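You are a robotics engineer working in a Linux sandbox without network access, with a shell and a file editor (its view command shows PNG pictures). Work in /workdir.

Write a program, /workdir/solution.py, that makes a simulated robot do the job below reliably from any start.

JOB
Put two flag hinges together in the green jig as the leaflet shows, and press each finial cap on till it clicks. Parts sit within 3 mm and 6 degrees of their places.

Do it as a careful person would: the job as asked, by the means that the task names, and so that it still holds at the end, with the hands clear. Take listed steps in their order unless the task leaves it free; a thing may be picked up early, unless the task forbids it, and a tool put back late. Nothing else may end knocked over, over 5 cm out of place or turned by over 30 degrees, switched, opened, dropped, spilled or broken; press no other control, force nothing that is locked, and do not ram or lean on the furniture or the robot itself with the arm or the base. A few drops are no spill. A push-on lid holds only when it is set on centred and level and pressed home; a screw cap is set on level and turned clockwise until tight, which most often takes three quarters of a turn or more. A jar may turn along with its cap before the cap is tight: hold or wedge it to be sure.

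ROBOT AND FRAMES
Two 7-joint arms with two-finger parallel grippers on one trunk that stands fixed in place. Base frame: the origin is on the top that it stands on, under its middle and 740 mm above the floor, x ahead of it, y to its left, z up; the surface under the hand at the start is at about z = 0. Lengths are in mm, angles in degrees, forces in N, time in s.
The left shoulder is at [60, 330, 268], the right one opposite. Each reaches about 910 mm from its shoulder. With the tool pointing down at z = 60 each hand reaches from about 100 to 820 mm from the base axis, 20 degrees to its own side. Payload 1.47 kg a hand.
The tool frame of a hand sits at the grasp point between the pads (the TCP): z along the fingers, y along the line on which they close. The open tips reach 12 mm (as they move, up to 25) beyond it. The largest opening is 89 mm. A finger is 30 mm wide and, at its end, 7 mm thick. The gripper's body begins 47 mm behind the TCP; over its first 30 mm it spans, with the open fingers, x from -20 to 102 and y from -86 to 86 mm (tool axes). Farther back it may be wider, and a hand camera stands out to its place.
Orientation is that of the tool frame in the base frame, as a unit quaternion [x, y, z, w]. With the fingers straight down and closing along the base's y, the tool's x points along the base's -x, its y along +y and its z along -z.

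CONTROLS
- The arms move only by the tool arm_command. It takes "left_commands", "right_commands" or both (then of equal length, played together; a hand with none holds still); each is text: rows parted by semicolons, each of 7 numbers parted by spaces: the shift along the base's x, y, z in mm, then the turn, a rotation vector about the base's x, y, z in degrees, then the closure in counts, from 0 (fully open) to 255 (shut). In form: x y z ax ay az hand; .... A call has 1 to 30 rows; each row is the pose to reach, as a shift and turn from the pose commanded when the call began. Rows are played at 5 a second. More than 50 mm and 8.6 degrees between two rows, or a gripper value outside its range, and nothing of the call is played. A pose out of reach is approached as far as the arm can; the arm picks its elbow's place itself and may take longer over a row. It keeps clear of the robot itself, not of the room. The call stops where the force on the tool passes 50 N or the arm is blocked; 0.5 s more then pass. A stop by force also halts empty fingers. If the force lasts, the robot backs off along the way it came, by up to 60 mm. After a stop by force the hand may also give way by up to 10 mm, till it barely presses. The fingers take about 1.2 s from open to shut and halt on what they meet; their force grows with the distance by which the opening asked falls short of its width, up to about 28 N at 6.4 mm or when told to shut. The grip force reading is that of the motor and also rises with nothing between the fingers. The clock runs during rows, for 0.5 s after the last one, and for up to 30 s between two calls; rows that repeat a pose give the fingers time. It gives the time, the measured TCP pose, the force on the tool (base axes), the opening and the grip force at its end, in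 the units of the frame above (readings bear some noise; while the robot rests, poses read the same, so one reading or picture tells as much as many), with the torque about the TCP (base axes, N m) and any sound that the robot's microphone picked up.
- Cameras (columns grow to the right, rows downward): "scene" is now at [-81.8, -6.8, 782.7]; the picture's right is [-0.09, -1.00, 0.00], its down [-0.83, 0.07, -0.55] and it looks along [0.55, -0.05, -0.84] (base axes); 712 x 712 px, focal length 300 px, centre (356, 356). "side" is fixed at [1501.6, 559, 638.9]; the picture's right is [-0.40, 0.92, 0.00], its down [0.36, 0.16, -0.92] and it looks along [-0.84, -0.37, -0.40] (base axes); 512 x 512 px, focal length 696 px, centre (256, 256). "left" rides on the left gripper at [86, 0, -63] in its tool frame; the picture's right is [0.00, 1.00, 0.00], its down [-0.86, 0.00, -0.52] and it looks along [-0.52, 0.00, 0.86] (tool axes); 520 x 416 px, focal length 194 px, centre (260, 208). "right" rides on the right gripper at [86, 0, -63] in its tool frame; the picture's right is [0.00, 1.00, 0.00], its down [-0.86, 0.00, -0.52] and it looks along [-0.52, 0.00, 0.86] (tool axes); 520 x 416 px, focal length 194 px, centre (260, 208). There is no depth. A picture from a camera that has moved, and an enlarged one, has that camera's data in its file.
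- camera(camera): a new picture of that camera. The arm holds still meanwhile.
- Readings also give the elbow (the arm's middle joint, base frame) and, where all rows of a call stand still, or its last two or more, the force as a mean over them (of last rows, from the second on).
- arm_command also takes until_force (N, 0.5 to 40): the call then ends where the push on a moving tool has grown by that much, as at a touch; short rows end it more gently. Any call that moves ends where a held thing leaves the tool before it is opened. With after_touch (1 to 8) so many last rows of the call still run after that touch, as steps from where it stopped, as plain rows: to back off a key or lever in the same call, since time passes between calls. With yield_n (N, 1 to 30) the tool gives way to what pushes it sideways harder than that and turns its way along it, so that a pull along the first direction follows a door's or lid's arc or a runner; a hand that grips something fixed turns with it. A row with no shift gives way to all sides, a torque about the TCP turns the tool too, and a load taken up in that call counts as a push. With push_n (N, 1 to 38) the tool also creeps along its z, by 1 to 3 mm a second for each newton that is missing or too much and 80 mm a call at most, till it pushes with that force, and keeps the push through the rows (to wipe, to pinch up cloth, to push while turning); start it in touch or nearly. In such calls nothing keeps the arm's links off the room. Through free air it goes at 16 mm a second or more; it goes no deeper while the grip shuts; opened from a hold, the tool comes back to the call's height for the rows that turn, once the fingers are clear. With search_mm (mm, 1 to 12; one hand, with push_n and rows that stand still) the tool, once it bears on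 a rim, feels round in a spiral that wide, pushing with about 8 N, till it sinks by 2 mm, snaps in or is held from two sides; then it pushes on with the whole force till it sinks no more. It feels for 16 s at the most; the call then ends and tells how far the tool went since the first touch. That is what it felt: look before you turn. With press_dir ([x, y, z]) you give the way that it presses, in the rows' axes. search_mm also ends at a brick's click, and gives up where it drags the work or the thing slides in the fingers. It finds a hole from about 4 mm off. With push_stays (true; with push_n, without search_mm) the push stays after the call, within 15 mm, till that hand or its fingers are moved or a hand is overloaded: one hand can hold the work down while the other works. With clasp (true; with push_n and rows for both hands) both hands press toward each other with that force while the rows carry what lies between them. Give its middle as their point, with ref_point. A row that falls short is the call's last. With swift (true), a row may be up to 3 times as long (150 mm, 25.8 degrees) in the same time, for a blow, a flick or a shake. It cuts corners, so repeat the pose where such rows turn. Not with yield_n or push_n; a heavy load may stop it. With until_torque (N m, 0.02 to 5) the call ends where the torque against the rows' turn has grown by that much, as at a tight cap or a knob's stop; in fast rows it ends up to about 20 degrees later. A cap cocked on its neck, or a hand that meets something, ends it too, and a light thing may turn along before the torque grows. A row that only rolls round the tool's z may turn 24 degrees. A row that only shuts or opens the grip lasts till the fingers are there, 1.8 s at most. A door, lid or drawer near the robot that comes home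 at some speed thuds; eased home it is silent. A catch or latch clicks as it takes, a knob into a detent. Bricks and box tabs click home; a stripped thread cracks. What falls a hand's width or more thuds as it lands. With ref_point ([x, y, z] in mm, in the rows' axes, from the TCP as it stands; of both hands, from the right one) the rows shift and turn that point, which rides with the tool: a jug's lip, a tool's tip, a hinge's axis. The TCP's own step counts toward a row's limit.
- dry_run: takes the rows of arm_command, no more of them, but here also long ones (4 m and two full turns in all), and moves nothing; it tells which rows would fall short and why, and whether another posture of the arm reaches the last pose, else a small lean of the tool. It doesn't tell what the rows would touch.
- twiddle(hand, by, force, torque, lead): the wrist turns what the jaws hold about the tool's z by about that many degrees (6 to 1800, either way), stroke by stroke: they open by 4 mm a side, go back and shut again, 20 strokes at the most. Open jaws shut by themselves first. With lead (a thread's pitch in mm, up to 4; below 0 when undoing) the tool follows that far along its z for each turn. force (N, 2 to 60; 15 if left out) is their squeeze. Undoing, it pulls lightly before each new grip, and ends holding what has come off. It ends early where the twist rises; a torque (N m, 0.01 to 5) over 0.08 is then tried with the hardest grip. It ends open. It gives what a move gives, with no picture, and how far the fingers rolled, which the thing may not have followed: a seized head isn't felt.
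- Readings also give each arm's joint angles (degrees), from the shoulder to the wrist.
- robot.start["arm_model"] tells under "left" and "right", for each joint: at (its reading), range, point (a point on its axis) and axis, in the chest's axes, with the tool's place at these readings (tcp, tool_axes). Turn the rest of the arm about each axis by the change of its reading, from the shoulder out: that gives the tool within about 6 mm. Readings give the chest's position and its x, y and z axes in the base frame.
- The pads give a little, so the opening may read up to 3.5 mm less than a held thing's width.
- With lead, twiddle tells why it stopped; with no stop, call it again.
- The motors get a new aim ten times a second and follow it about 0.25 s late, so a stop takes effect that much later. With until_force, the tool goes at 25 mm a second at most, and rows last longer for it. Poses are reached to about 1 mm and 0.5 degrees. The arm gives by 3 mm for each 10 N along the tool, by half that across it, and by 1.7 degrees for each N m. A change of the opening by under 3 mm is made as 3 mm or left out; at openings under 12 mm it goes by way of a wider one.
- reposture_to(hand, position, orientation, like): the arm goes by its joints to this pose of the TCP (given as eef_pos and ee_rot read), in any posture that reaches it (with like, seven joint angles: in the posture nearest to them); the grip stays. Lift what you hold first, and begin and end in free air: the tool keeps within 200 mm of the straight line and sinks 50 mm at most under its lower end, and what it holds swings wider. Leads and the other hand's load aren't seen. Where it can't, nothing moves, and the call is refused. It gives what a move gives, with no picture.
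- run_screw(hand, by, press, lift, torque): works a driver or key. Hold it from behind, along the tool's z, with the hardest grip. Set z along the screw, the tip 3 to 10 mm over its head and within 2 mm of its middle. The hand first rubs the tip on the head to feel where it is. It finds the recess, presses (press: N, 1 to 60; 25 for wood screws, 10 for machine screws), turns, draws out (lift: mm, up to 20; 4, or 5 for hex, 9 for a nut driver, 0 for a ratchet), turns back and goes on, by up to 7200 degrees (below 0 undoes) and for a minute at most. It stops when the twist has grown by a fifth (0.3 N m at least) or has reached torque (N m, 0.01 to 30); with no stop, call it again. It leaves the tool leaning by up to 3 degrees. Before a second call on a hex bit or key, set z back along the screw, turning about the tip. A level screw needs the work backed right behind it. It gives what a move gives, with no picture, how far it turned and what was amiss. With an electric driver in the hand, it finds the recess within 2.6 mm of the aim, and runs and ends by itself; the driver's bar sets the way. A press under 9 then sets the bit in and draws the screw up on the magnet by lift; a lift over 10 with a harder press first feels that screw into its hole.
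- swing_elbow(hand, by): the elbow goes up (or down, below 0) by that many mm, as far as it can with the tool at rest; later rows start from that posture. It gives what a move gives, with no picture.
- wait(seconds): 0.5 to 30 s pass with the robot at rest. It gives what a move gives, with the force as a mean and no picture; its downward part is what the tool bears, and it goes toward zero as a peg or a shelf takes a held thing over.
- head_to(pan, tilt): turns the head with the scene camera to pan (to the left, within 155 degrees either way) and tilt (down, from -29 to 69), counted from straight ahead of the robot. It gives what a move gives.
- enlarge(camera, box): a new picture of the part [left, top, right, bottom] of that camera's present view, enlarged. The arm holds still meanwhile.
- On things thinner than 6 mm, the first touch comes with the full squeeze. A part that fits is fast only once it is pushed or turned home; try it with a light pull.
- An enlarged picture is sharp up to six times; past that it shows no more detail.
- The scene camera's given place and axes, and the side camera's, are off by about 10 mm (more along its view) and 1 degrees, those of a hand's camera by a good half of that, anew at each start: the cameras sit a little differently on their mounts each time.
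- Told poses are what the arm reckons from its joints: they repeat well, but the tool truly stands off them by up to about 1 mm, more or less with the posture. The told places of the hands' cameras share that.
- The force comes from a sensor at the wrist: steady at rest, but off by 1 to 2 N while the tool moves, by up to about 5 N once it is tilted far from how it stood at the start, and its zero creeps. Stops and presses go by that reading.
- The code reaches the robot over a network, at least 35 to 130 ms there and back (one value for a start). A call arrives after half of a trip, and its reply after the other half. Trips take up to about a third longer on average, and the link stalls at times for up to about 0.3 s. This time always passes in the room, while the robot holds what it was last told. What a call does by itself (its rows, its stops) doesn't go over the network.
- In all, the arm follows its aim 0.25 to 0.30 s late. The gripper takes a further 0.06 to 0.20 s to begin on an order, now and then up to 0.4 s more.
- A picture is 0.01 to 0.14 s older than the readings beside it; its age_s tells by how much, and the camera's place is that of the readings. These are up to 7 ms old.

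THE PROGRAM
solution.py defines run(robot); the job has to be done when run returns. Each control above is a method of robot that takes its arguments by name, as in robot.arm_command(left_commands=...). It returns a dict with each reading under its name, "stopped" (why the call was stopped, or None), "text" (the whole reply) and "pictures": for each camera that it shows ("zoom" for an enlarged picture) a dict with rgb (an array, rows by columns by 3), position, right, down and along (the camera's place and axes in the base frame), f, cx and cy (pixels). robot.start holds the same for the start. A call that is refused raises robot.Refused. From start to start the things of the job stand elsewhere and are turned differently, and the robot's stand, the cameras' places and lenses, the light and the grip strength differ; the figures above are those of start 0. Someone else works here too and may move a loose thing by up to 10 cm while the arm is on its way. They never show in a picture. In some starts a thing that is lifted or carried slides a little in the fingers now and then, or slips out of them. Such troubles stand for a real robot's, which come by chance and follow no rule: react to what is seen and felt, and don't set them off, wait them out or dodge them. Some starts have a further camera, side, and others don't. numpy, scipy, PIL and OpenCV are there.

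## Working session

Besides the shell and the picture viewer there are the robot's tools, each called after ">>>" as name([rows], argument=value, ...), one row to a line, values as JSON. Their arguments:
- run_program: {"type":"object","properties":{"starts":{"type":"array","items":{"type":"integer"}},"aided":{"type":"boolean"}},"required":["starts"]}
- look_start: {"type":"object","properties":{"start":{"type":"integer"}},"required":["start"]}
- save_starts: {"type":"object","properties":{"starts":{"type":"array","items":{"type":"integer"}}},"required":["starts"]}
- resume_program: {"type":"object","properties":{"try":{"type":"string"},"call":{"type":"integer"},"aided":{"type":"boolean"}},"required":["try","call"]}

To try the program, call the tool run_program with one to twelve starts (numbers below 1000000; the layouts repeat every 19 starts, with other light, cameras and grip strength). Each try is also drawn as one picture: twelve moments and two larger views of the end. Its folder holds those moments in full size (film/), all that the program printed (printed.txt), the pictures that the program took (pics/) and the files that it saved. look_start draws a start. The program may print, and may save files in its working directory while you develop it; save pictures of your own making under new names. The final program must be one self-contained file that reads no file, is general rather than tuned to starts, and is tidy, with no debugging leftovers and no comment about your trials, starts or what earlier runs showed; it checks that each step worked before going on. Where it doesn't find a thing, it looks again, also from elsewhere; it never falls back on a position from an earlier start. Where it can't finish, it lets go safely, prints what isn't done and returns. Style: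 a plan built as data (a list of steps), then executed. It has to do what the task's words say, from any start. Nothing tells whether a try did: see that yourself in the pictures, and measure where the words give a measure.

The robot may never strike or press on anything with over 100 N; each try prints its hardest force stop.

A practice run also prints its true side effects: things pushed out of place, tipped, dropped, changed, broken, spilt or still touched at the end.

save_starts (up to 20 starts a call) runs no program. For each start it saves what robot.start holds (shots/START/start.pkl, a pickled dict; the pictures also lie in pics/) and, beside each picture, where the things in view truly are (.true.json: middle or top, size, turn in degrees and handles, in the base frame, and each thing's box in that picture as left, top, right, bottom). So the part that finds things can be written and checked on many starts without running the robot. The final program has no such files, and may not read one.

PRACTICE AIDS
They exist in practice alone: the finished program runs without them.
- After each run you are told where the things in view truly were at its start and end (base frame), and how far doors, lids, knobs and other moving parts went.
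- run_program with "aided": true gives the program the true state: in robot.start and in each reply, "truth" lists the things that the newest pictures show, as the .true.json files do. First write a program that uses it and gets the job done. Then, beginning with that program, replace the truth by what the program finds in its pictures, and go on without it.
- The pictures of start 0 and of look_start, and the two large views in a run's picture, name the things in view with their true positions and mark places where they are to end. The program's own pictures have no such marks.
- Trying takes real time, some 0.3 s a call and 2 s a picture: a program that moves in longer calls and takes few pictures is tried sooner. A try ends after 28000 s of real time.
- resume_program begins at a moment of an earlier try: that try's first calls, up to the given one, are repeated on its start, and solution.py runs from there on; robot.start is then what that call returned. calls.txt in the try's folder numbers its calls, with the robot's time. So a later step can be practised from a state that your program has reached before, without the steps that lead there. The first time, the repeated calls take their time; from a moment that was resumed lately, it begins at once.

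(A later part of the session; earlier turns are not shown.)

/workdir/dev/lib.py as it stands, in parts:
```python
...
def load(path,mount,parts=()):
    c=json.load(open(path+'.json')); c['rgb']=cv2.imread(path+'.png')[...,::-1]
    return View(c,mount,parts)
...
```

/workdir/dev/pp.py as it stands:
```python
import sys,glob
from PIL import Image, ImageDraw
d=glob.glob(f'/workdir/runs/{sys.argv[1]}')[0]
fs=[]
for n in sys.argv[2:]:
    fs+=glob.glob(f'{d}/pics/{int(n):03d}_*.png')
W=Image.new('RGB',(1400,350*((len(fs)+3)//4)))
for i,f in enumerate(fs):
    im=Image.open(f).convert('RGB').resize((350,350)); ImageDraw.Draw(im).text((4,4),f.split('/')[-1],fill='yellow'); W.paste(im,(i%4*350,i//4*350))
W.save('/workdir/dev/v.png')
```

```bash
cat /tmp/bash_jobs.1000/f318ecd1cb7f/stdout | cut -c1-220; cat /workdir/dev/e_plan.py | tail -30
```

```text
2690 solution.py
UNUSED def __str__
0: r:pin/5 r:pin/5 l:leaf/8 l:leaf/11 l:ring/5 l:ring/18 r:leaf/5 r:leaf/9 r:sher/7 r:sher/7 l:cap/17 l:cap/18 39s
2: l:pin/7 r:pin/6 l:leaf/13 l:leaf/9 l:ring/9 l:ring/15 l:leaf/22 r:leaf*64.8/22 l:leaf/8 l:sher/8 l:sher/8 r:cap*18/25 l:cap/16 r:cap/21 123s
4: l:cap*18/24 r:pin/7 r:pin/6 l:leaf/9 r:leaf/12 l:ring/7 r:ring/11 r:leaf/8 l:leaf*64.8/33 l:leaf/9 r:sher/7 r:sher/8 r:cap/16 r:cap/17 101s
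6: r:ring*22/12 r:pin/6 r:pin/4 l:leaf/9 r:leaf/10 r:ring/9 l:ring/6 r:leaf*64.8/17 l:leaf/6 l:leaf*64.8/76 l:leaf*64.8/29 l:leaf/4 r:sher/7 r:sher/6 l:cap/18 r:cap*28/28 r:cap/18 136s
8: l:pin/4 l:pin/4 l:leaf/7 l:leaf/11 l:ring/5 r:ring/7 l:leaf/21 l:leaf*64.8/28 r:leaf/5 l:sher/7 r:sher/7 l:cap/18 l:cap*18/21 r:cap/17 38s
10: r:ring*22/19 l:pin/8 r:pin/6 l:leaf/10 r:leaf/9 l:ring/10 r:ring/7 l:leaf/14 l:leaf/8 l:sher/8 l:sher/8 l:cap/17 l:cap*18/37 l:cap/16 102s
12: r:pin/8 r:pin/8 l:leaf/8 l:leaf/15 l:ring/9 r:ring*22/25 l:ring/8 l:leaf/4 l:leaf/6 r:sher/9 r:sher/11 r:cap*18/21 l:cap/16 l:cap*18/21 l:cap/17 110s
14: r:cap*28/25 l:pin/8 r:pin/6 l:leaf/11 l:leaf/11 l:ring/11 r:ring/7 l:leaf/9 l:leaf*64.8/31 l:leaf/8 l:sher/9 l:sher/8 l:cap/17 r:cap*28/29 l:cap/17 91s
16: r:pin/8 r:pin/8 l:leaf/9 l:leaf/17 l:ring/6 r:ring/32 l:leaf/5 l:leaf*64.8/30 l:leaf/8 r:sher/9 r:sher/9 l:cap/17 l:cap/17 99s
18: r:leaf*64.8/30 l:pin/9 r:pin/6 l:leaf/21 l:leaf/11 r:ring/13 r:ring/9 r:leaf/13 l:leaf*3/33 r:leaf/16 l:sher/11 l:sher/8 l:cap/19 r:cap*18/21 l:cap/16 319s
1: l:pin/3 l:pin/3 l:leaf/10 l:leaf/11 l:ring/6 l:ring/5 l:leaf/4 l:leaf/4 l:sher/5 l:sher/5 l:cap/16 l:cap*18/20 l:cap/16 31s
3: l:cap*18/29 l:pin/8 r:pin/6 l:leaf/11 l:leaf/15 r:ring/13 l:ring/9 l:leaf/5 l:leaf/5 l:sher/9 r:sher/10 r:cap/20 l:cap*28/56 r:cap/20 132s
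5: r:cap*27.8/33 r:pin/6 r:pin/3 l:leaf/8 r:leaf*18/21 r:leaf/10 l:ring/10 r:ring/5 l:leaf*3/24 r:leaf/6 r:leaf*40/44 r:leaf*64.8/34 r:leaf/6 r:sher/7 r:sher/5 r:cap/18 r:cap*18/22 r:cap/17 171s
7: r:ring*22/10 r:pin/6 r:pin/3 l:leaf/13 l:leaf/17 l:ring/8 r:ring/5 l:leaf/15 l:leaf/11 r:sher/7 r:sher/5 r:cap/22 r:cap/21 196s
9: r:pin/8 r:pin/6 l:leaf/11 l:leaf/15 l:ring/8 r:ring/8 l:leaf/4 l:leaf/6 r:sher/9 r:sher/11 l:cap*18/26 l:cap/18 r:cap*27.8/37 r:cap/19 162s
11: r:pin/6 r:pin/3 l:leaf/11 r:leaf/8 r:ring/11 r:ring/5 l:leaf/12 l:leaf*40/41 r:leaf*64.8/29 r:leaf/4 r:sher/7 r:sher/5 r:cap*28/27 l:cap/19 r:cap*28/35 l:cap/19 123s
13: r:ring*22/13 l:pin/10 r:pin/7 l:leaf/21 l:leaf/11 r:ring/12 r:ring/8 l:leaf*3/16 r:leaf/12 l:leaf/10 l:sher/11 l:sher/8 r:cap/20 r:cap*18/24 l:cap/17 179s
15: l:pin/6 r:pin/5 l:leaf/9 l:leaf/13 l:ring/6 r:ring/7 l:leaf/3 l:leaf*64.8/34 l:leaf/5 l:sher/7 l:sher/7 l:cap/16 r:cap*18/27 r:cap/19 35s
17: l:pin/3 l:pin/3 l:leaf/8 l:leaf/14 l:ring/5 l:ring/7 l:leaf/12 r:leaf*64.8/41 l:leaf/12 l:sher/5 l:sher/5 l:cap*18/21 l:cap/18 l:cap*29.3/36 r:cap/17 55s
exec(open('/workdir/dev/lib.py').read())
def offline(s):
    for d in sorted(glob.glob('/workdir/runs/*_start*'))[::-1]:
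        if int(d.split('start')[-1])%19!=s: continue
        for f in sorted(glob.glob(d+'/state_*.pkl'),key=lambda x:int(x.split('_')[-1][:-4])):
            if pickle.load(open(f,'rb'))['extra'] in(2,3) or '/012_' in f:
                F=Fitter(Fake(pickle.load(open(d+'/rec.pkl','rb')))); load_state(F,f)
                for a in F.rig.arms:
                    q=F.mover.upright(-100.,0); at=a.chain.forward(q[None])[0][0]
                    F.rig.readings.update({a.side+'_joint angles':q,a.side+'_eef_pos':at[:3,3],a.side+'_ee_rot':Rotation.from_matrix(at[:3,:3]).as_quat()}); F.mover.parked[a]=a.body()
                return F
def pretend(F):
    def carry_out(t,seat=None):
        print(f'{t.arm.side[0]}:{t.part.kind.name[-4:]}{"" if t.goal.depth else "*%g"%t.grip.pinch.width}/{t.cost:.0f}',end=' ',flush=True); t.part.at=t.end; t.part.at=squared_up(t.part,1)
        if t.goal.depth: F.bench.mounted[seat]=t.part
    F.carry_out=carry_out
if __name__=='__main__':
  for s in map(int,sys.argv[1:]):
    F=offline(s); pretend(F); print(s,end=': '); t0=time.time()
    try:
        F.make_room()
        for seat in SEATS: F.mount(seat)
    except Trouble as e: print('FAIL',e,end=' ')
    print('%.0fs'%(time.time()-t0))
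```

>>> run_program(starts=[101,102,103,104,105,106])

```text
start 101: the program ran to its end; ended at 1109 s after 488 calls; force stops 0; side effects: none; picture: runs/036_start101/film.png
truly, at the start (base frame, mm): headed hinge pin middle [512.0, -413.0, 60.0], turned -36.0 degrees; flag leaf middle [98.0, -123.0, 32.0], turned 68.0 degrees; flag leaf middle [111.0, -10.0, 27.0], turned -96.0 degrees; red thrust ring middle [383.0, -321.0, 21.0], turned -116.0 degrees; brass washer middle [594.0, -473.0, 28.0], turned -36.0 degrees; headed hinge pin middle [552.0, -442.0, 60.0], turned -36.0 degrees; flag leaf middle [198.0, 75.0, 20.0], turned -15.0 degrees; flag leaf middle [156.0, -262.0, 6.0], turned 6.0 degrees; red thrust ring middle [404.0, -420.0, 4.0], turned 51.0 degrees; brass washer middle [633.0, -501.0, 28.0], turned -36.0 degrees; black finial cap middle [381.0, -183.0, 9.0], turned 78.0 degrees; black finial cap middle [440.0, -349.0, 9.0], turned -66.0 degrees; flag hinge pair leaflet middle [600.0, -92.0, 133.0], turned -36.0 degrees; wooden leaf board middle [118.0, -138.0, 13.0], turned -68.0 degrees; wooden pin board middle [591.0, -427.0, 17.0], turned -36.0 degrees
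truly, at the end (base frame, mm): headed hinge pin middle [288.0, -182.0, 64.0], turned -8.0 degrees; flag leaf middle [271.0, -166.0, 38.0], turned 136.0 degrees; flag leaf middle [305.0, -199.0, 86.0], turned -45.0 degrees; red thrust ring middle [385.0, -278.0, 62.0], turned -75.0 degrees; brass washer middle [288.0, -182.0, 108.0], turned -6.0 degrees; headed hinge pin middle [384.0, -278.0, 64.0], turned -14.0 degrees; flag leaf middle [401.0, -295.0, 38.0], turned -45.0 degrees; flag leaf middle [367.0, -262.0, 86.0], turned 135.0 degrees; red thrust ring middle [288.0, -182.0, 62.0], turned 114.0 degrees; brass washer middle [384.0, -278.0, 108.0], turned 39.0 degrees; black finial cap middle [288.0, -182.0, 125.0], turned 166.0 degrees; black finial cap middle [384.0, -278.0, 125.0], turned -49.0 degrees
Both hinges are together and capped.

start 102: the program ran to its end; ended at 937 s after 433 calls; force stops 0; side effects: none; picture: runs/036_start102/film.png
truly, at the start (base frame, mm): headed hinge pin middle [445.0, -516.0, 60.0], turned -72.0 degrees; flag leaf middle [92.0, -190.0, 20.0], turned 139.0 degrees; flag leaf middle [16.0, -146.0, 20.0], turned 177.0 degrees; red thrust ring middle [686.0, -543.0, 4.0], turned 114.0 degrees; brass washer middle [476.0, -613.0, 28.0], turned -72.0 degrees; headed hinge pin middle [460.0, -563.0, 60.0], turned -72.0 degrees; flag leaf middle [285.0, -157.0, 20.0], turned -132.0 degrees; flag leaf middle [187.0, -234.0, 20.0], turned 179.0 degrees; red thrust ring middle [378.0, -350.0, 21.0], turned -89.0 degrees; brass washer middle [491.0, -659.0, 28.0], turned -72.0 degrees; black finial cap middle [503.0, -441.0, 9.0], turned 80.0 degrees; black finial cap middle [397.0, -449.0,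 9.0], turned -91.0 degrees; flag hinge pair leaflet middle [560.0, -245.0, 133.0], turned -42.0 degrees; wooden pin board middle [500.0, -574.0, 17.0], turned -72.0 degrees
truly, at the end (base frame, mm): headed hinge pin middle [288.0, -252.0, 64.0], turned -116.0 degrees; flag leaf middle [368.0, -332.0, 86.0], turned 135.0 degrees; flag leaf middle [401.0, -365.0, 38.0], turned -45.0 degrees; red thrust ring middle [384.0, -348.0, 62.0], turned 135.0 degrees; brass washer middle [288.0, -252.0, 108.0], turned -27.0 degrees; headed hinge pin middle [384.0, -348.0, 64.0], turned -32.0 degrees; flag leaf middle [271.0, -235.0, 38.0], turned 135.0 degrees; flag leaf middle [305.0, -269.0, 86.0], turned -45.0 degrees; red thrust ring middle [288.0, -252.0, 62.0], turned -112.0 degrees; brass washer middle [384.0, -348.0, 108.0], turned 19.0 degrees; black finial cap middle [384.0, -348.0, 125.0], turned 2.0 degrees; black finial cap middle [288.0, -252.0, 125.0], turned 98.0 degrees
Both hinges are together and capped.

start 103: the program ran to its end; ended at 1172 s after 587 calls; force stops 0; side effects: none; picture: runs/036_start103/film.png
truly, at the start (base frame, mm): headed hinge pin middle [269.0, 48.0, 60.0], turned 179.0 degrees; flag leaf middle [565.0, 102.0, 20.0], turned 73.0 degrees; flag leaf middle [658.0, 135.0, 6.0], turned -133.0 degrees; red thrust ring middle [549.0, -101.0, 4.0], turned -173.0 degrees; brass washer middle [167.0, 50.0, 28.0], turned 179.0 degrees; headed hinge pin middle [219.0, 49.0, 60.0], turned 179.0 degrees; flag leaf middle [828.0, -90.0, 20.0], turned -52.0 degrees; flag leaf middle [616.0, -62.0, 20.0], turned 173.0 degrees; red thrust ring middle [183.0, 138.0, 4.0], turned -2.0 degrees; brass washer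 middle [119.0, 51.0, 28.0], turned 179.0 degrees; black finial cap middle [335.0, -89.0, 9.0], turned -2.0 degrees; black finial cap middle [171.0, -28.0, 25.0], turned -158.0 degrees; flag hinge pair leaflet middle [623.0, -249.0, 133.0], turned -178.0 degrees; wooden pin board middle [196.0, 14.0, 17.0], turned 179.0 degrees
truly, at the end (base frame, mm): headed hinge pin middle [432.0, 25.0, 64.0], turned -136.0 degrees; flag leaf middle [408.0, 25.0, 38.0], turned -180.0 degrees; flag leaf middle [544.0, 25.0, 86.0], turned -179.0 degrees; red thrust ring middle [432.0, 25.0, 62.0], turned 143.0 degrees; brass washer middle [432.0, 25.0, 108.0], turned -106.0 degrees; headed hinge pin middle [568.0, 25.0, 64.0], turned -93.0 degrees; flag leaf middle [455.0, 25.0, 86.0], turned -1.0 degrees; flag leaf middle [591.0, 25.0, 38.0], turned 0.0 degrees; red thrust ring middle [568.0, 26.0, 62.0], turned -92.0 degrees; brass washer middle [568.0, 25.0, 108.0], turned 150.0 degrees; black finial cap middle [432.0, 25.0, 125.0], turned 72.0 degrees; black finial cap middle [568.0, 25.0, 125.0], turned 134.0 degrees
Trying to put the pin of hinge 2 in its place: the pin has slipped out of the fingers.
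Trying to put the pin of hinge 2 in its place: the pin has slipped out of the fingers.
Trying to put the thrust ring of hinge 2 in its place: the thrust ring has slipped out of the fingers.
Trying to put the cap of hinge 2 in its place: the cap has slipped out of the fingers.
Both hinges are together and capped.

start 104: the program ran to its end; ended at 947 s after 419 calls; force stops 0; side effects: none; picture: runs/036_start104/film.png
truly, at the start (base frame, mm): headed hinge pin middle [167.0, 165.0, 60.0], turned -134.0 degrees; flag leaf middle [323.0, 457.0, 20.0], turned 68.0 degrees; flag leaf middle [536.0, 558.0, 32.0], turned -54.0 degrees; red thrust ring middle [114.0, 52.0, 20.0], turned -129.0 degrees; brass washer middle [96.0, 92.0, 28.0], turned -134.0 degrees; headed hinge pin middle [132.0, 129.0, 60.0], turned -134.0 degrees; flag leaf middle [565.0, 620.0, 32.0], turned 66.0 degrees; flag leaf middle [478.0, 700.0, 20.0], turned -22.0 degrees; red thrust ring middle [210.0, -21.0, 4.0], turned -107.0 degrees; brass washer middle [63.0, 57.0, 28.0], turned -134.0 degrees; black finial cap middle [141.0, 235.0, 9.0], turned -133.0 degrees; black finial cap middle [320.0, 206.0, 9.0], turned -100.0 degrees; flag hinge pair leaflet middle [491.0, 79.0, 133.0], turned -132.0 degrees; wooden leaf board middle [483.0, 568.0, 13.0], turned -120.0 degrees
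truly, at the end (base frame, mm): headed hinge pin middle [385.0, 348.0, 64.0], turned -161.0 degrees; flag leaf middle [401.0, 365.0, 38.0], turned 45.0 degrees; flag leaf middle [368.0, 332.0, 86.0], turned -136.0 degrees; red thrust ring middle [385.0, 348.0, 62.0], turned 106.0 degrees; brass washer middle [385.0, 348.0, 108.0], turned -15.0 degrees; headed hinge pin middle [288.0, 252.0, 64.0], turned -158.0 degrees; flag leaf middle [304.0, 268.0, 86.0], turned 46.0 degrees; flag leaf middle [271.0, 235.0, 38.0], turned -136.0 degrees; red thrust ring middle [288.0, 252.0, 62.0], turned 73.0 degrees; brass washer middle [288.0, 252.0, 108.0], turned -165.0 degrees; black finial cap middle [288.0, 252.0, 125.0], turned -104.0 degrees; black finial cap middle [385.0, 348.0, 125.0], turned -85.0 degrees
Trying to put the cap of hinge 1 in its place: the cap is not seen where it was.
Both hinges are together and capped.

start 105: the program ran to its end; ended at 1456 s after 583 calls; force stops 0; side effects: none; picture: runs/036_start105/film.png
truly, at the start (base frame, mm): headed hinge pin middle [115.0, 89.0, 60.0], turned -69.0 degrees; flag leaf middle [370.0, 557.0, 20.0], turned 94.0 degrees; flag leaf middle [280.0, 731.0, 20.0], turned 109.0 degrees; red thrust ring middle [363.0, 201.0, 4.0], turned -30.0 degrees; brass washer middle [151.0, -7.0, 28.0], turned -69.0 degrees; headed hinge pin middle [133.0, 42.0, 60.0], turned -69.0 degrees; flag leaf middle [37.0, 516.0, 20.0], turned -45.0 degrees; flag leaf middle [381.0, 316.0, 20.0], turned -145.0 degrees; red thrust ring middle [230.0, 260.0, 4.0], turned -30.0 degrees; brass washer middle [168.0, -51.0, 28.0], turned -69.0 degrees; black finial cap middle [393.0, -48.0, 9.0],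 turned -100.0 degrees; black finial cap middle [69.0, 68.0, 9.0], turned -77.0 degrees; flag hinge pair leaflet middle [554.0, 298.0, 133.0], turned -96.0 degrees; wooden pin board middle [173.0, 34.0, 17.0], turned -69.0 degrees; wooden leaf board middle [148.0, 531.0, 13.0], turned -108.0 degrees
truly, at the end (base frame, mm): headed hinge pin middle [275.0, 368.0, 64.0], turned -147.0 degrees; flag leaf middle [275.0, 256.0, 86.0], turned 90.0 degrees; flag leaf middle [275.0, 392.0, 38.0], turned 90.0 degrees; red thrust ring middle [275.0, 369.0, 62.0], turned 15.0 degrees; brass washer middle [275.0, 369.0, 108.0], turned 21.0 degrees; headed hinge pin middle [275.0, 233.0, 64.0], turned -56.0 degrees; flag leaf middle [275.0, 345.0, 86.0], turned -90.0 degrees; flag leaf middle [275.0, 209.0, 38.0], turned -90.0 degrees; red thrust ring middle [275.0, 233.0, 62.0], turned -41.0 degrees; brass washer middle [275.0, 233.0, 108.0], turned -114.0 degrees; black finial cap middle [275.0, 369.0, 126.0], turned -95.0 degrees; black finial cap middle [63.0, 67.0, 9.0], turned -80.0 degrees
Trying to put the pin of hinge 2 in its place: the pin has slipped out of the fingers.
Trying to put the lower leaf of hinge 1 in its place: the leaf has slid too far in the fingers.
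Trying to put the lower leaf of hinge 1 in its place: the lower leaf is not seen in its place.
Trying to put the cap of hinge 1 in its place: the cap is not seen where it was.
Trying to put the cap of hinge 2 in its place: the fingers met something on their way to the cap.
Trying to put the cap of hinge 2 in its place: the fingers met something on their way to the cap.
Trying to put the cap of hinge 2 in its place: the fingers met something on their way to the cap.
Trying to put the cap of hinge 2 in its place: the fingers met something on their way to the cap.
Trying to put the cap of hinge 2 in its place: the fingers met something on their way to the cap.
Trying to put the cap of hinge 2 in its place: the fingers met something on their way to the cap.
Trying to put the cap of hinge 2 in its place: the cap is not seen where it was.
Trying to put the cap of hinge 2 in its place: the fingers met something on their way to the cap.
Not done: put the cap of hinge 2 in its place.
Not done: press the cap of hinge 1 on till it clicks.
Not done: press the cap of hinge 2 on till it clicks.
Not done: see that hinge 1 is whole.
Not done: see that hinge 2 is whole.

start 106: the program ran to its end; ended at 5736 s after 1154 calls; force stops 0; side effects: none; picture: runs/036_start106/film.png
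truly, at the start (base frame, mm): headed hinge pin middle [458.0, -472.0, 60.0], turned -45.0 degrees; flag leaf middle [166.0, -197.0, 31.0], turned 35.0 degrees; flag leaf middle [61.0, -168.0, 20.0], turned -42.0 degrees; red thrust ring middle [276.0, -373.0, 4.0], turned 107.0 degrees; brass washer middle [530.0, -544.0, 28.0], turned -45.0 degrees; headed hinge pin middle [494.0, -508.0, 60.0], turned -45.0 degrees; flag leaf middle [301.0, -167.0, 6.0], turned -139.0 degrees; flag leaf middle [140.0, 37.0, 20.0], turned -13.0 degrees; red thrust ring middle [584.0, -385.0, 4.0], turned -154.0 degrees; brass washer middle [564.0, -578.0, 28.0], turned -45.0 degrees; black finial cap middle [479.0, -590.0, 9.0], turned -72.0 degrees; black finial cap middle [467.0, -558.0, 9.0], turned -132.0 degrees; wooden pin board middle [534.0, -499.0, 17.0], turned -45.0 degrees; wooden leaf board middle [184.0, -84.0, 13.0], turned -57.0 degrees; flag hinge pair leaflet middle [566.0, -170.0, 133.0], turned -46.0 degrees
truly, at the end (base frame, mm): headed hinge pin middle [287.0, -253.0, 64.0], turned -22.0 degrees; flag leaf middle [271.0, -236.0, 38.0], turned 135.0 degrees; flag leaf middle [304.0, -269.0, 86.0], turned -45.0 degrees; red thrust ring middle [287.0, -253.0, 62.0], turned 115.0 degrees; brass washer middle [530.0, -545.0, 28.0], turned -45.0 degrees; headed hinge pin middle [384.0, -349.0, 64.0], turned -26.0 degrees; flag leaf middle [345.0, -137.0, 6.0], turned 123.0 degrees; flag leaf middle [401.0, -366.0, 38.0], turned -45.0 degrees; red thrust ring middle [384.0, -349.0, 62.0], turned -58.0 degrees; brass washer middle [564.0, -578.0, 28.0], turned -45.0 degrees; black finial cap middle [479.0, -590.0, 9.0], turned -72.0 degrees; black finial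 cap middle [467.0, -558.0, 9.0], turned -132.0 degrees
Trying to put the thrust ring of hinge 1 in its place: the thrust ring is not seen where it was.
Trying to put the thrust ring of hinge 1 in its place: the thrust ring has slipped out of the fingers.
Trying to put the thrust ring of hinge 2 in its place: the thrust ring has slipped out of the fingers.
Trying to put the upper leaf of hinge 2 in its place: the right arm has no clear way.
Trying to put the upper leaf of hinge 2 in its place: the leaf has slipped out of the fingers.
Trying to put the upper leaf of hinge 2 in its place: no leaf can be taken there.
Trying to put the upper leaf of hinge 2 in its place: no leaf can be taken there.
Trying to put the upper leaf of hinge 2 in its place: no leaf can be taken there.
Trying to put the upper leaf of hinge 2 in its place: no leaf can be taken there.
Trying to put the upper leaf of hinge 2 in its place: no leaf can be taken there.
Trying to put the upper leaf of hinge 2 in its place: no leaf can be taken there.
Not done: put the upper leaf of hinge 2 in its place.
Not done: put the washer of hinge 1 in its place.
Not done: put the washer of hinge 2 in its place.
Not done: put the cap of hinge 1 in its place.
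Not done: put the cap of hinge 2 in its place.
Not done: press the cap of hinge 1 on till it clicks.
Not done: press the cap of hinge 2 on till it clicks.
Not done: see that hinge 1 is whole.
Not done: see that hinge 2 is whole.
```

```bash
cd /workdir; ls runs/036_start105/pics | grep png | awk -F_ '{print $1}' | sort -n | tail -48 | tr '\n' ' '; tail -105 runs/036_start105/calls.txt | awk '{printf "%s:%s:%s ", $1,$2,substr($4,1,3)}'; cat > dev/tools.py <<'E'
import json,sys,glob,numpy as np
d=glob.glob(f'/workdir/runs/{sys.argv[1]}')[0]
for f in sorted(glob.glob(d+'/pics/*.json'),key=lambda f:int(f.split('/')[-1].split('_')[0])):
    n=int(f.split('/')[-1].split('_')[0])
    if not int(sys.argv[2])<=n<=int(sys.argv[3]): continue
    j=json.load(open(f))
    R=np.array([j[k] for k in ('right','down','along')]).T@np.array([[0,1,0],[-.857,0,-.516],[-.516,0,.857]])
    p=np.array(j['position'])-R@[86,0,-63]
    print(n,p.round(1),'z',R[:,2].round(2),'x',R[:,0].round(2),'tilt %.0f'%np.degrees(np.arccos(-R[2,2])))
E
echo; python3 dev/tools.py 036_start105 530 700
```

```text
482 486 488 494 495 501 504 506 509 511 513 515 522 524 531 532 537 541 543 547 549 552 554 558 560 564 566 570 572 575 577 581 583 587 589 593 595 599 601 605 607 611 614 616 619 621 625 627 478:1145.0:rep 479:1145.2:enl 480:1148.2:arm 481:1148.3:enl 482:1150.4:arm 483:1151.9:arm 484:1153.1:arm 485:1155.3:arm 486:1159.5:rep 487:1159.7:enl 488:1159.8:enl 489:1162.5:arm 490:1167.0:arm 491:1168.3:arm 492:1171.1:arm 493:1171.2:enl 494:1174.0:arm 495:1178.2:rep 496:1180.6:rep 497:1180.7:enl 498:1183.8:arm 499:1183.9:enl 500:1185.9:arm 501:1188.5:arm 502:1190.5:rep 503:1190.7:enl 504:1192.3:rep 505:1192.5:enl 506:1203.3:arm 507:1205.2:rep 508:1205.3:enl 509:1208.4:arm 510:1208.5:enl 511:1210.4:arm 512:1212.2:arm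 513:1214.4:rep 514:1214.5:enl 515:1216.2:rep 516:1216.3:enl 517:1233.8:arm 518:1235.6:rep 519:1235.7:enl 520:1238.8:arm 521:1238.9:enl 522:1240.9:arm 523:1242.8:arm 524:1245.0:rep 525:1245.1:enl 526:1246.8:rep 527:1246.9:enl 528:1263.2:arm 529:1265.2:rep 530:1265.3:enl 531:1268.4:arm 532:1268.5:enl 533:1270.4:arm 534:1272.2:arm 535:1274.4:rep 536:1274.5:enl 537:1276.2:rep 538:1276.3:enl 539:1299.2:arm 540:1302.5:rep 541:1302.6:enl 542:1305.7:arm 543:1305.8:enl 544:1307.8:arm 545:1309.7:arm 546:1312.9:rep 547:1313.0:enl 548:1314.6:rep 549:1314.7:enl 550:1344.1:arm 551:1346.1:rep 552:1348.1:rep 553:1348.3:enl 554:1351.4:arm 555:1351.5:enl 556:1353.7:arm 557:1355.5:arm 558:1358.6:rep 559:1358.7:enl 560:1361.2:rep 561:1361.4:enl 562:1389.5:arm 563:1392.0:rep 564:1392.1:enl 565:1393.0:arm 566:1396.2:rep 567:1396.2:enl 568:1397.9:rep 569:1398.0:enl 570:1425.4:arm 571:1427.9:rep 572:1428.0:enl 573:1431.1:arm 574:1431.2:enl 575:1433.4:arm 576:1435.3:arm 577:1438.5:rep 578:1438.6:enl 579:1440.3:rep 580:1440.4:enl 581:1454.0:rep 582:1456.2:rep 
531 [259.  311.  175.3] z [ 0.21  0.76 -0.61] x [0.16 0.59 0.79] tilt 52
532 [259.1 310.9 175.3] z [ 0.21  0.76 -0.61] x [0.16 0.59 0.79] tilt 52
537 [247.2 270.2 189.5] z [ 0.2   0.76 -0.62] x [0.16 0.6  0.79] tilt 52
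541 [145.   74.7 101.6] z [-0.71 -0.04 -0.71] x [-0.71 -0.05  0.71] tilt 45
543 [102.9  71.1  58.8] z [-0.71 -0.05 -0.71] x [-0.71 -0.05  0.71] tilt 45
547 [145.9  68.2 224.9] z [-0.14 -0.   -0.99] x [-0.99  0.    0.14] tilt 8
549 [231.    9.8 160.3] z [-0.63  0.11 -0.77] x [-0.45  0.76  0.47] tilt 39
552 [161.2  77.4  79.4] z [-0.86 -0.07 -0.5 ] x [-0.5  -0.04  0.87] tilt 60
554 [109.6  72.   48.7] z [-0.87 -0.06 -0.5 ] x [-0.5  -0.04  0.87] tilt 60
558 [146.4  68.  224.5] z [-0.14 -0.   -0.99] x [-0.99  0.    0.14] tilt 8
560 [231.2  10.2 160.3] z [-0.63  0.1  -0.77] x [-0.44  0.77  0.47] tilt 40
564 [144.8  76.2 101.5] z [-0.71 -0.06 -0.71] x [-0.7  -0.06  0.71] tilt 45
566 [101.5  70.4  58.7] z [-0.7  -0.04 -0.71] x [-0.71 -0.05  0.7 ] tilt 45
570 [145.8  67.9 224.7] z [-0.14  0.   -0.99] x [-0.99  0.    0.14] tilt 8
572 [230.3   9.3 161.3] z [-0.63  0.11 -0.77] x [-0.45  0.76  0.47] tilt 40
575 [160.3  75.7  78.9] z [-0.86 -0.06 -0.5 ] x [-0.5  -0.03  0.87] tilt 60
577 [108.6  71.1  48.8] z [-0.87 -0.05 -0.5 ] x [-0.5  -0.03  0.87] tilt 60
581 [145.4  67.7 224.6] z [-0.14  0.   -0.99] x [-0.99  0.    0.14] tilt 8
583 [230.    9.5 160.8] z [-0.63  0.11 -0.77] x [-0.45  0.76  0.47] tilt 39
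587 [ 79.2  88.7 125.1] z [-0.17 -0.19 -0.97] x [ 0.65  0.71 -0.26] tilt 15
589 [67.8 75.9 66.9] z [-0.18 -0.19 -0.97] x [ 0.65  0.71 -0.26] tilt 15
593 [116.1  13.7 224.7] z [-0.1   0.1  -0.99] x [-0.7   0.7   0.14] tilt 8
595 [183.3  -8.1 188.4] z [-0.56  0.14 -0.82] x [0.08 0.99 0.11] tilt 35
599 [ 66.2  73.6 127.9] z [-0.05 -0.12 -0.99] x [ 0.38  0.92 -0.13] tilt 7
601 [61.1 66.6 68.6] z [-0.05 -0.12 -0.99] x [ 0.38  0.91 -0.13] tilt 8
605 [116.9  12.5 224.6] z [-0.1   0.1  -0.99] x [-0.7   0.7   0.14] tilt 8
607 [182.6  -8.5 188.2] z [-0.55  0.14 -0.82] x [0.08 0.99 0.11] tilt 35
611 [ 79.7  88.1 125.6] z [-0.18 -0.19 -0.97] x [ 0.66  0.71 -0.26] tilt 15
614 [118.   13.7 224.8] z [-0.1   0.1  -0.99] x [-0.7   0.7   0.14] tilt 8
616 [184.9  -8.2 188.6] z [-0.56  0.14 -0.82] x [0.08 0.99 0.11] tilt 35
619 [ 79.8  87.5 125.3] z [-0.17 -0.19 -0.97] x [ 0.65  0.71 -0.26] tilt 15
621 [68.  76.2 67.5] z [-0.17 -0.2  -0.97] x [ 0.64  0.72 -0.26] tilt 15
625 [116.   13.  225.4] z [-0.1   0.09 -0.99] x [-0.7   0.7   0.14] tilt 8
627 [183.1  -8.4 188.5] z [-0.56  0.14 -0.82] x [0.08 0.99 0.11] tilt 35
```

```bash
cd /workdir && python3 dev/pp.py 036_start105 541 543 547 549 554 577 589 601 593 595 611 621; grep -h "transfer.* cap \[ *[67][0-9]\.. *[67][0-9]" -A5 runs/032_start86/out.txt runs/027_start10/out.txt | cut -c1-170
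```

```text
   403 transfer right cap [69.8 67.7  8.6] tilt 101 s6.3 w 18 29 hold [-14.6   0.   16.6] tilts 49 38 cost 32.8 to [423. -60.   9.] cpu 320
   410 sight [-1.9 -0.1 -0. ] [ 0.  -0.  -1.4] 0.57
   412 sight [-0.  -0.2 -0. ] [ 0.  -0.  -0.2] 0.60
   414 at grip [-0.2  0.4 -0.1 -0.  -0.  -0.2]
REFUSED reposture_to it found no way there; nothing moved
   421 SLID [-1.3 -0.2 -0.6] [ -0.3 -13.5   0.3] 0.77 gap 17.5
--
   392 transfer left cap [69.4 68.6  8.7] tilt 90 s8.3 w 18 29 hold [-13.6   0.   15.3] tilts 37 38 cost 29.7 to [422. -61.   9.] cpu 273
   395 sight [ 0.3 -0.9 -0. ] [-0.   0.  -0.2] 0.75
   397 sight [ 0.3 -0.   0. ] [ 0.  -0.  -0.2] 0.73
   399 at grip [ 0.1 -0.  -0.3 -0.3 -0.  -0.1]
REFUSED reposture_to it found no way there; nothing moved
REFUSED reposture_to it found no way there; nothing moved
```

View /workdir/dev/v.png

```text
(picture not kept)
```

```bash
cd /workdir && cat > solution.py <<'E'
def run(robot):
    print(robot.start["text"])
    for cam in ("left", "right"):
        r = robot.camera(camera=cam)
        print([(t["name"], t["centre"], t.get("yaw"), t.get("tilt")) for t in r["truth"] if "board" in t["name"] or "cap" in t["name"]])
E
grep -n "^50[01] " runs/036_start105/calls.txt; sed -n 110,315p src/p8_planning.py
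```

```text
500:500 1185.9 s arm_command
501:501 1188.5 s arm_command
           WASHER: [across(22, -2, 2, 0.3, skim=0.2)],
           CAP: [across(18, -13.5, -0.5, 0.35), by_ends(CAP, grid((-2, 2), (-2, 2)), 4),
                 across(15, 4, 10, 0.75, cost=5, walls=((Z, 1.5),), sure=False), *map(rim_to_ball, (-45, -25, 25, 45))]}


@lru_cache(maxsize=None)
def holds_of(pinch, side, lean):
    """The tool's pose over a pinch, the shifts of it that give a hold, and what each costs, the best first."""
    offsets = grid(np.arange(-16, 16.1), np.arange(-18, 6.1, 0.25))
    centre, axes = np.concatenate(pinch.sides).mean(0), turn(Z, side) @ turn(Y, lean)
    covered = []
    for points in pinch.sides:
        x, z = (((points - centre) @ axes[:3:2, :3:2]) + offsets[:, None]).transpose(2, 0, 1)
        covered.append(np.clip(np.minimum(15 - np.abs(x), -1.42 - z) / 1.5, 0, 1).mean(1))
    hold = np.minimum(*covered)
    offsets, hold = offsets[hold >= pinch.least], hold[hold >= pinch.least]
    costs = pinch.cost + 3 * pinch.least / hold + (offsets[:, 0] / 14) ** 2 + np.abs(offsets[:, 1] + 6) / 100
    shifts = np.column_stack([-offsets[:, 0], 0 * hold, -offsets[:, 1] - finger_reach(pinch.width)])
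    return pinch.at @ shift(centre[0], 0, centre[1]) @ axes, shifts[np.argsort(costs)], np.sort(costs)


def grips_of(pinch, ends, asides):
    """The grips by a pinch that keep the fingers over the floor (normal, height) at both ends of a transfer.

    They hold the part at various depths, and at least as far from the middle of the pads as the asides tell.
    """
    if max(abs(pinch.at[:3, 1] @ normal) for normal, _ in ends) > 0.45:
        return
    tips = np.concatenate([carry(at, solid.corners) for at in finger_frames(pinch.width) for solid in FINGER.solids])
    for side, lean in itertools.product((0, 180), np.arange(0, 360, 7.5)):
        along = (pinch.at @ turn(Z, side) @ turn(Y, lean))[:3, 2]
        tilts = np.array([angle_between(-along, normal) for normal, _ in ends])
        if tilts.max() > MOST_TILT:
            continue
        tool, shifts, costs = holds_of(pinch, side, lean)
        room = [(carry(tool, tips) @ normal).min() + shifts @ (normal @ tool[:3, :3]) - height
                for normal, height in (*ends, *pinch.walls)]
        allowed = [(room[0] >= pinch.skim + rise) & (np.min(room[1:], 0) >= 0) & (shifts[:, 0] * aside >= aside ** 2)
                   for rise, aside in itertools.product((-4, 0, 2.5, 5, 9, 12, 16), asides)]
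        for best, (spare, cost) in itertools.product({np.argmax(ok) for ok in allowed if ok.any()}, ((11, 0), (5, 3))):
            cost += costs[best] + (tilts / 15 + (tilts / 30) ** 2).sum()
            yield Grip(tool @ pose(shifts[best]), pinch, max(pinch.width + spare, 12), cost, 0 < room[0][best] < 0.9)


def backed(at, by):
    return at @ shift(z=-by)


def lifted(at, by):
    return shift(z=by) @ at


def way_out(at, depth):
    """From where a part is gripped, so deep on a pin, to where the hand is free to swing."""
    free = lifted(at, depth + 20)
    return [free, backed(free, STAND_OFF - 20)]


def way_in(at, depth):
    """The poses from which a hand looks at the goal, and from which it goes straight down."""
    entry = lifted(at, depth + ENTRY)
    return [backed(entry, SIGHTING), entry]


def either_way_up(kind, at):
    return [at, at @ turn(X, 180)][:1 + kind.reversible]


def put_down_as(part):
    """The attitudes in which to put a part down; a small one at last also tipped, so that it settles by itself."""
    kind, up = part.kind, part.at[2, :3]
    rests = kind.rests[1:2] if kind in (PIN, CAP) else kind.rests if kind is LEAF else kind.rests[:1]
    rests = [at for rest in rests for at in either_way_up(kind, rest)]
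    tipped = [at @ turn(np.cross(up, at[2, :3]), 30) for at in rests if angle_between(up, at[2, :3]) > 25]
    return [over_origin(kind, at) for at in rests + tipped * (kind in (RING, WASHER, CAP))]


def settled(part):
    """A part as it comes to rest when it is let go on the table."""
    flat = part.placed(squared_up(part, 35))
    return flat.placed(lifted(flat.at, -flat.lowest))


@lru_cache(maxsize=64)
def closing_cloud(width, opening):
    return Cloud(hand_points(width)[0], *hand_points(opening))


class Planner:
    """Works out which arm takes a part, how, and by way of which stops."""

    def __init__(self, mover):
        self.mover, self.rig, self.bench = mover, mover.rig, mover.bench
        self.failures = []      # the tool's poses at which gripping or putting down did not work

    def stance(self, arm, part, grip, poses, carrying):
        """The best of these tool poses at which to grip or let go; carrying gives the way of the full hand from it."""
        cloud = closing_cloud(grip.pinch.width, grip.opening)
        with self.bench.supposing(without=[part]):
            poses = poses[self.mover.hand_room(arm, cloud, poses, 1) > -0.6]
            if not len(poses):
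                return None
            near, wide = (self.mover.hand_room(arm, cloud, lifted(poses, by), by) for by in (3, 10))
            failed = sum((np.abs(poses - failure)[:, :3] < [0.2, 0.2, 0.2, 8]).all((1, 2)) for failure in self.failures)
            crowded = np.interp(cloud.room(poses, KEPT_FREE, 0), (-40, -4, -1), (80, 10, 0))
            costs = 2 * (3 - near) + 0.15 * (10 - wide) + 8 * failed ** 2 + crowded
            load = Cloud((carry(inverse(grip.at), part.shape.skin(8)), 0.0))
            for at, joints, cost in itertools.islice(self.mover.postures(arm, poses[near > 0.8], costs[near > 0.8]), 5):
                stops = [at, *carrying(at)]
                full = [between(a, b, 12) for a, b in zip(stops, stops[1:])]
                sweep = [*full[0], *full[1], *between(at, backed(at, STAND_OFF), 12)]
                if (self.mover.hand_room(arm, cloud, sweep, 1).min() > 0.5
                        and self.mover.hand_room(arm, load, full[1], 3).min() > 2
                        and self.mover.follow(arm, sweep, joints) is not None):
                    return Stance(at, joints, cost)
        return None

    def putting(self, arm, part, grip, goal):
        return self.stance(arm, part, grip, goal.poses @ grip.at, lambda at: way_in(at, goal.depth)[::-1])

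    def pressing(self, cap):
        """The arm and the stance that put the shut fingertips on a cap's ball, as upright as can be."""
        for tilt in (0, 8, -8, 16, -16, 24):
            grip = Grip(backed(shift(z=CAP.height / 2) @ turn(Y, 180 + tilt), finger_reach(0)), across(0, 0, 0, 0), 0)
            stances = [(arm, self.putting(arm, cap, grip, Goal(cap.at @ SPINS, 0))) for arm in self.rig.arms]
            if any(stance for _, stance in stances):
                return min(stances, key=lambda entry: entry[1].cost if entry[1] else np.inf)
        raise Trouble("no hand can get on top of the cap")

    def picks(self, part, goal):
        """The grips that suit both a part's attitude and the goal's, the best first, and their stances."""
        up, goal_up, depth = part.at[2, :3], goal.poses[0, 2, :3], self.bench.depth_on_pin(part)
        ends = (up, part.lowest - part.at[2, 3]), (goal_up, goal.floor - goal.poses[0, 2, 3])
        spins = SPINS if part.kind.round and abs(up[2]) > 0.99 else SPINS[:1]
        asides = (0, -8, 8, -12, 12) if len(spins) == 1 and self.bench.is_hemmed_in(part) else (0,)
        grips = [grip for pinch in PINCHES[part.kind] if pinch.sure or not goal.depth
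                 for grip in grips_of(pinch, ends, asides) if len(spins) == 1 or grip.at[1, 1] > 0]

        @lru_cache(maxsize=None)
        def pick(grip, arm):
            return self.stance(arm, part, grip, part.at @ spins @ grip.at, lambda at: way_out(at, depth))

        return sorted(grips, key=lambda grip: grip.cost), pick

    def arms_for(self, *points):
        return [arm for arm in self.rig.arms
                if all(np.linalg.norm(point - arm.chain.shoulder) < 930 for point in points)]

    def transfer(self, part, goal, picks):
        """The best way to take a part to a goal in one grip, or None."""
        best, (grips, pick_of) = None, picks
        for grip, arm in itertools.product(grips, self.arms_for(part.middle, goal.poses[0, :3, 3])):
            if best and grip.cost > min(best.cost - 2, max(best.grip.cost + 6, best.cost - 10)):
                break
            pick = pick_of(grip, arm)
            put = pick and self.putting(arm, part, grip, goal)
            if put:
                hidden = part.kind is LEAF and goal.depth > 0 and inverse(grip.at)[0, 3] < -12
                cost = grip.cost + pick.cost + put.cost + 6 * hidden + (arm not in self.mover.working)
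                if not best or cost < best.cost:
                    best = Transfer(arm, part, grip, pick, put, goal, cost)
        return best

    def free_spots(self, part):
        """Places on the table with room to put a part down and take it again, the best first."""
        spots = carry(self.bench.jig.at, grid(np.arange(-420, 421, 30), np.arange(-270, 271, 30), (0,)))
        others = [*self.bench.besides(part), *TRUNK]
        feet = np.concatenate([carry(thing.at, thing.shape.skin(20)) for thing in others])
        table = cv2.convexHull(feet[feet[:, 2] < 3, :2].astype(np.float32))
        beyond = np.array([-cv2.pointPolygonTest(table, tuple(spot[:2]), True) for spot in spots])
        room = np.min([thing.clearance(spots + z * Z) for thing in others for z in (8, 90)], 0)
        reach = np.abs([np.linalg.norm((spots - arm.chain.shoulder)[:, :2], axis=1) - 450 for arm in self.rig.arms])
        way = sum(np.linalg.norm(spots - thing.middle, axis=1) for thing in (part, self.bench.jig))
        costs = (np.maximum(130 - room, 0) / 15 + np.maximum(beyond, 0) / 12 + reach.min(0) / 100
                 + np.minimum(reach.max(0), 300) / 150 + way / 300)
        spots = spots[np.argsort(costs)][room[np.argsort(costs)] > 55]
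        for _ in range(6):
            if len(spots):
                yield spots[0]
                spots = spots[np.linalg.norm(spots - spots[0], axis=1) > 110]

    def stops(self, part):
        """Transfers that set a part down on free spots."""
        for rest in put_down_as(part):
            picks = self.picks(part, Goal(rest[None], 0.2))
            headings = [SPINS] if part.kind.round and abs(rest[2, 2]) > 0.99 else [SPINS[i::12] for i in (0, 6, 3, 9)]
            for spot, spins in itertools.product(self.free_spots(part), headings):
                transfer = self.transfer(part, Goal(pose(spot) @ spins @ rest, 0.2), picks)
                if transfer:
                    yield transfer

    def route(self, part, goal, hops):
        """The first of so many transfers that take a part to its goal, with the cost of them all; or None."""
        if hops == 1:
            goals = [replace(goal, poses=poses) for poses in either_way_up(part.kind, goal.poses)]
            return cheapest(self.transfer(part, one, self.picks(part, one)) for one in goals)
        best, to_beat = None, np.inf
        for first in itertools.islice(self.stops(part), 12):
            moved = settled(part.placed(first.end))
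            with self.bench.supposing(without=[part], also=[moved]):
                rest = first.cost < to_beat and self.route(moved, goal, hops - 1)
            if rest:
                best, to_beat = cheapest([best, replace(first, cost=first.cost + rest.cost)]), first.cost - 4
                if max(first.pick.cost, first.put.cost) < AWKWARD:
                    break
        return best
```

>>> resume_program(try="036_start105", call=500, aided=true)

```text
start 105: the program ran to its end; ended at 1184 s after 2 calls; force stops 0; side effects: none; picture: runs/037_start105/film.png
truly, at the start (base frame, mm): headed hinge pin middle [115.0, 89.0, 60.0], turned -69.0 degrees; flag leaf middle [370.0, 557.0, 20.0], turned 94.0 degrees; flag leaf middle [280.0, 731.0, 20.0], turned 109.0 degrees; red thrust ring middle [363.0, 201.0, 4.0], turned -30.0 degrees; brass washer middle [151.0, -7.0, 28.0], turned -69.0 degrees; headed hinge pin middle [133.0, 42.0, 60.0], turned -69.0 degrees; flag leaf middle [37.0, 516.0, 20.0], turned -45.0 degrees; flag leaf middle [381.0, 316.0, 20.0], turned -145.0 degrees; red thrust ring middle [230.0, 260.0, 4.0], turned -30.0 degrees; brass washer middle [168.0, -51.0, 28.0], turned -69.0 degrees; black finial cap middle [393.0, -48.0, 9.0], turned -100.0 degrees; black finial cap middle [69.0, 68.0, 9.0], turned -77.0 degrees; flag hinge pair leaflet middle [554.0, 298.0, 133.0], turned -96.0 degrees; wooden pin board middle [173.0, 34.0, 17.0], turned -69.0 degrees; wooden leaf board middle [148.0, 531.0, 13.0], turned -108.0 degrees
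truly, at the end (base frame, mm): headed hinge pin middle [275.0, 368.0, 64.0], turned -147.0 degrees; flag leaf middle [275.0, 256.0, 86.0], turned 90.0 degrees; flag leaf middle [275.0, 392.0, 38.0], turned 90.0 degrees; red thrust ring middle [275.0, 369.0, 62.0], turned 15.0 degrees; brass washer middle [275.0, 369.0, 108.0], turned 23.0 degrees; headed hinge pin middle [275.0, 233.0, 64.0], turned -56.0 degrees; flag leaf middle [275.0, 345.0, 86.0], turned -90.0 degrees; flag leaf middle [275.0, 209.0, 38.0], turned -90.0 degrees; red thrust ring middle [275.0, 233.0, 62.0], turned -41.0 degrees; brass washer middle [275.0, 233.0, 108.0], turned -115.0 degrees; black finial cap middle [275.0, 369.0, 126.0], turned -99.0 degrees; black finial cap middle [69.0, 68.0, 9.0], turned -77.0 degrees; wooden pin board middle [173.0, 34.0, 16.0], turned -69.0 degrees
time_s: 1184.0
left_eef_pos: [12.7, 597.8, 446.0]
left_ee_rot: [-0.088, 0.996, -0.001, 0.002]
left_contact_force: [-0.1, -0.2, 0.3]
left_moment: [0.07, 0.02, 0.04]
left_finger_gap: 28.4
left_gripper_force: 0.1
left_joint angles: [-97.9, -33.9, -1.3, 110.9, -0.5, 103.1, 90.9]
left_elbow: [75.0, 210.9, 540.0]
right_eef_pos: [88.3, 70.1, 44.1]
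right_ee_rot: [-0.032, 0.923, -0.015, -0.382]
right_contact_force: [1.0, 1.3, 1.1]
right_moment: [-0.14, 0.11, 0.13]
right_finger_gap: 28.8
right_gripper_force: 0.1
right_joint angles: [61.2, 22.6, 5.8, 126.7, 42.4, 62.6, -147.9]
right_elbow: [133.1, -185.9, 518.1]
right joints allow a turn about the tool's z of: [330.0, -30.0]
chest position: [0.0, 0.2, 267.9]
chest axes: [[1.0, 0.0, 0.0], [0.0, 1.0, 0.0], [0.0, 0.0, 1.0]]
head pan, tilt: [32.0, 63.2]
stopped in row 7 (right hand): the force on the tool changed by as much as was asked; the commanded pose now lies on the row's line, as far along as the tool got
[('black finial cap', [275.0, 369.0, 126.0], -99.0, 0), ('black finial cap', [69.0, 68.0, 9.0], -77.0, 91), ('wooden pin board', [173.0, 34.0, 16.0], -69.0, 0)]
[('black finial cap', [275.0, 369.0, 126.0], -99.0, 0), ('black finial cap', [69.0, 68.0, 9.0], -77.0, 91), ('wooden pin board', [173.0, 34.0, 16.0], -69.0, 0)]
```

```bash
cd /workdir && cp dev/final_v2.py solution.py; grep camera runs/036_start105/calls.txt | tr '\n' ';'; ls runs/036_start105/pics | grep png | grep -v zoom | tr '\n' ' '; python3 - <<'E'
import json,glob,numpy as np
from PIL import Image,ImageDraw
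fs=[]
for f in sorted(glob.glob('runs/036_start105/pics/*.json'),key=lambda f:int(f.split('/')[-1].split('_')[0])):
    j=json.load(open(f)); n=int(f.split('/')[-1].split('_')[0])
    if n>16 and j['f']<640 and n<545 and j['position'][2]>215: fs.append((n,f,j['f']))
print(len(fs))
fs=fs[:96]
W=Image.new('RGB',(1680,112*((len(fs)+11)//12)))
for i,(n,f,ff) in enumerate(fs):
    im=Image.open(f[:-4]+'png').convert('RGB').resize((140,112)); ImageDraw.Draw(im).text((2,2),str(n),fill='yellow'); W.paste(im,(i%12*140,i//12*112))
W.save('dev/v.png')
E
```

```text
16 13.7 s camera;18 17.1 s camera;20 20.5 s camera;21 20.6 s camera;23 24.1 s camera;25 27.5 s camera;000_left.png 000_right.png 000_scene.png 000_side.png 018_left.png 021_left.png 023_left.png 024_right.png 027_right.png 029_right.png 81
```

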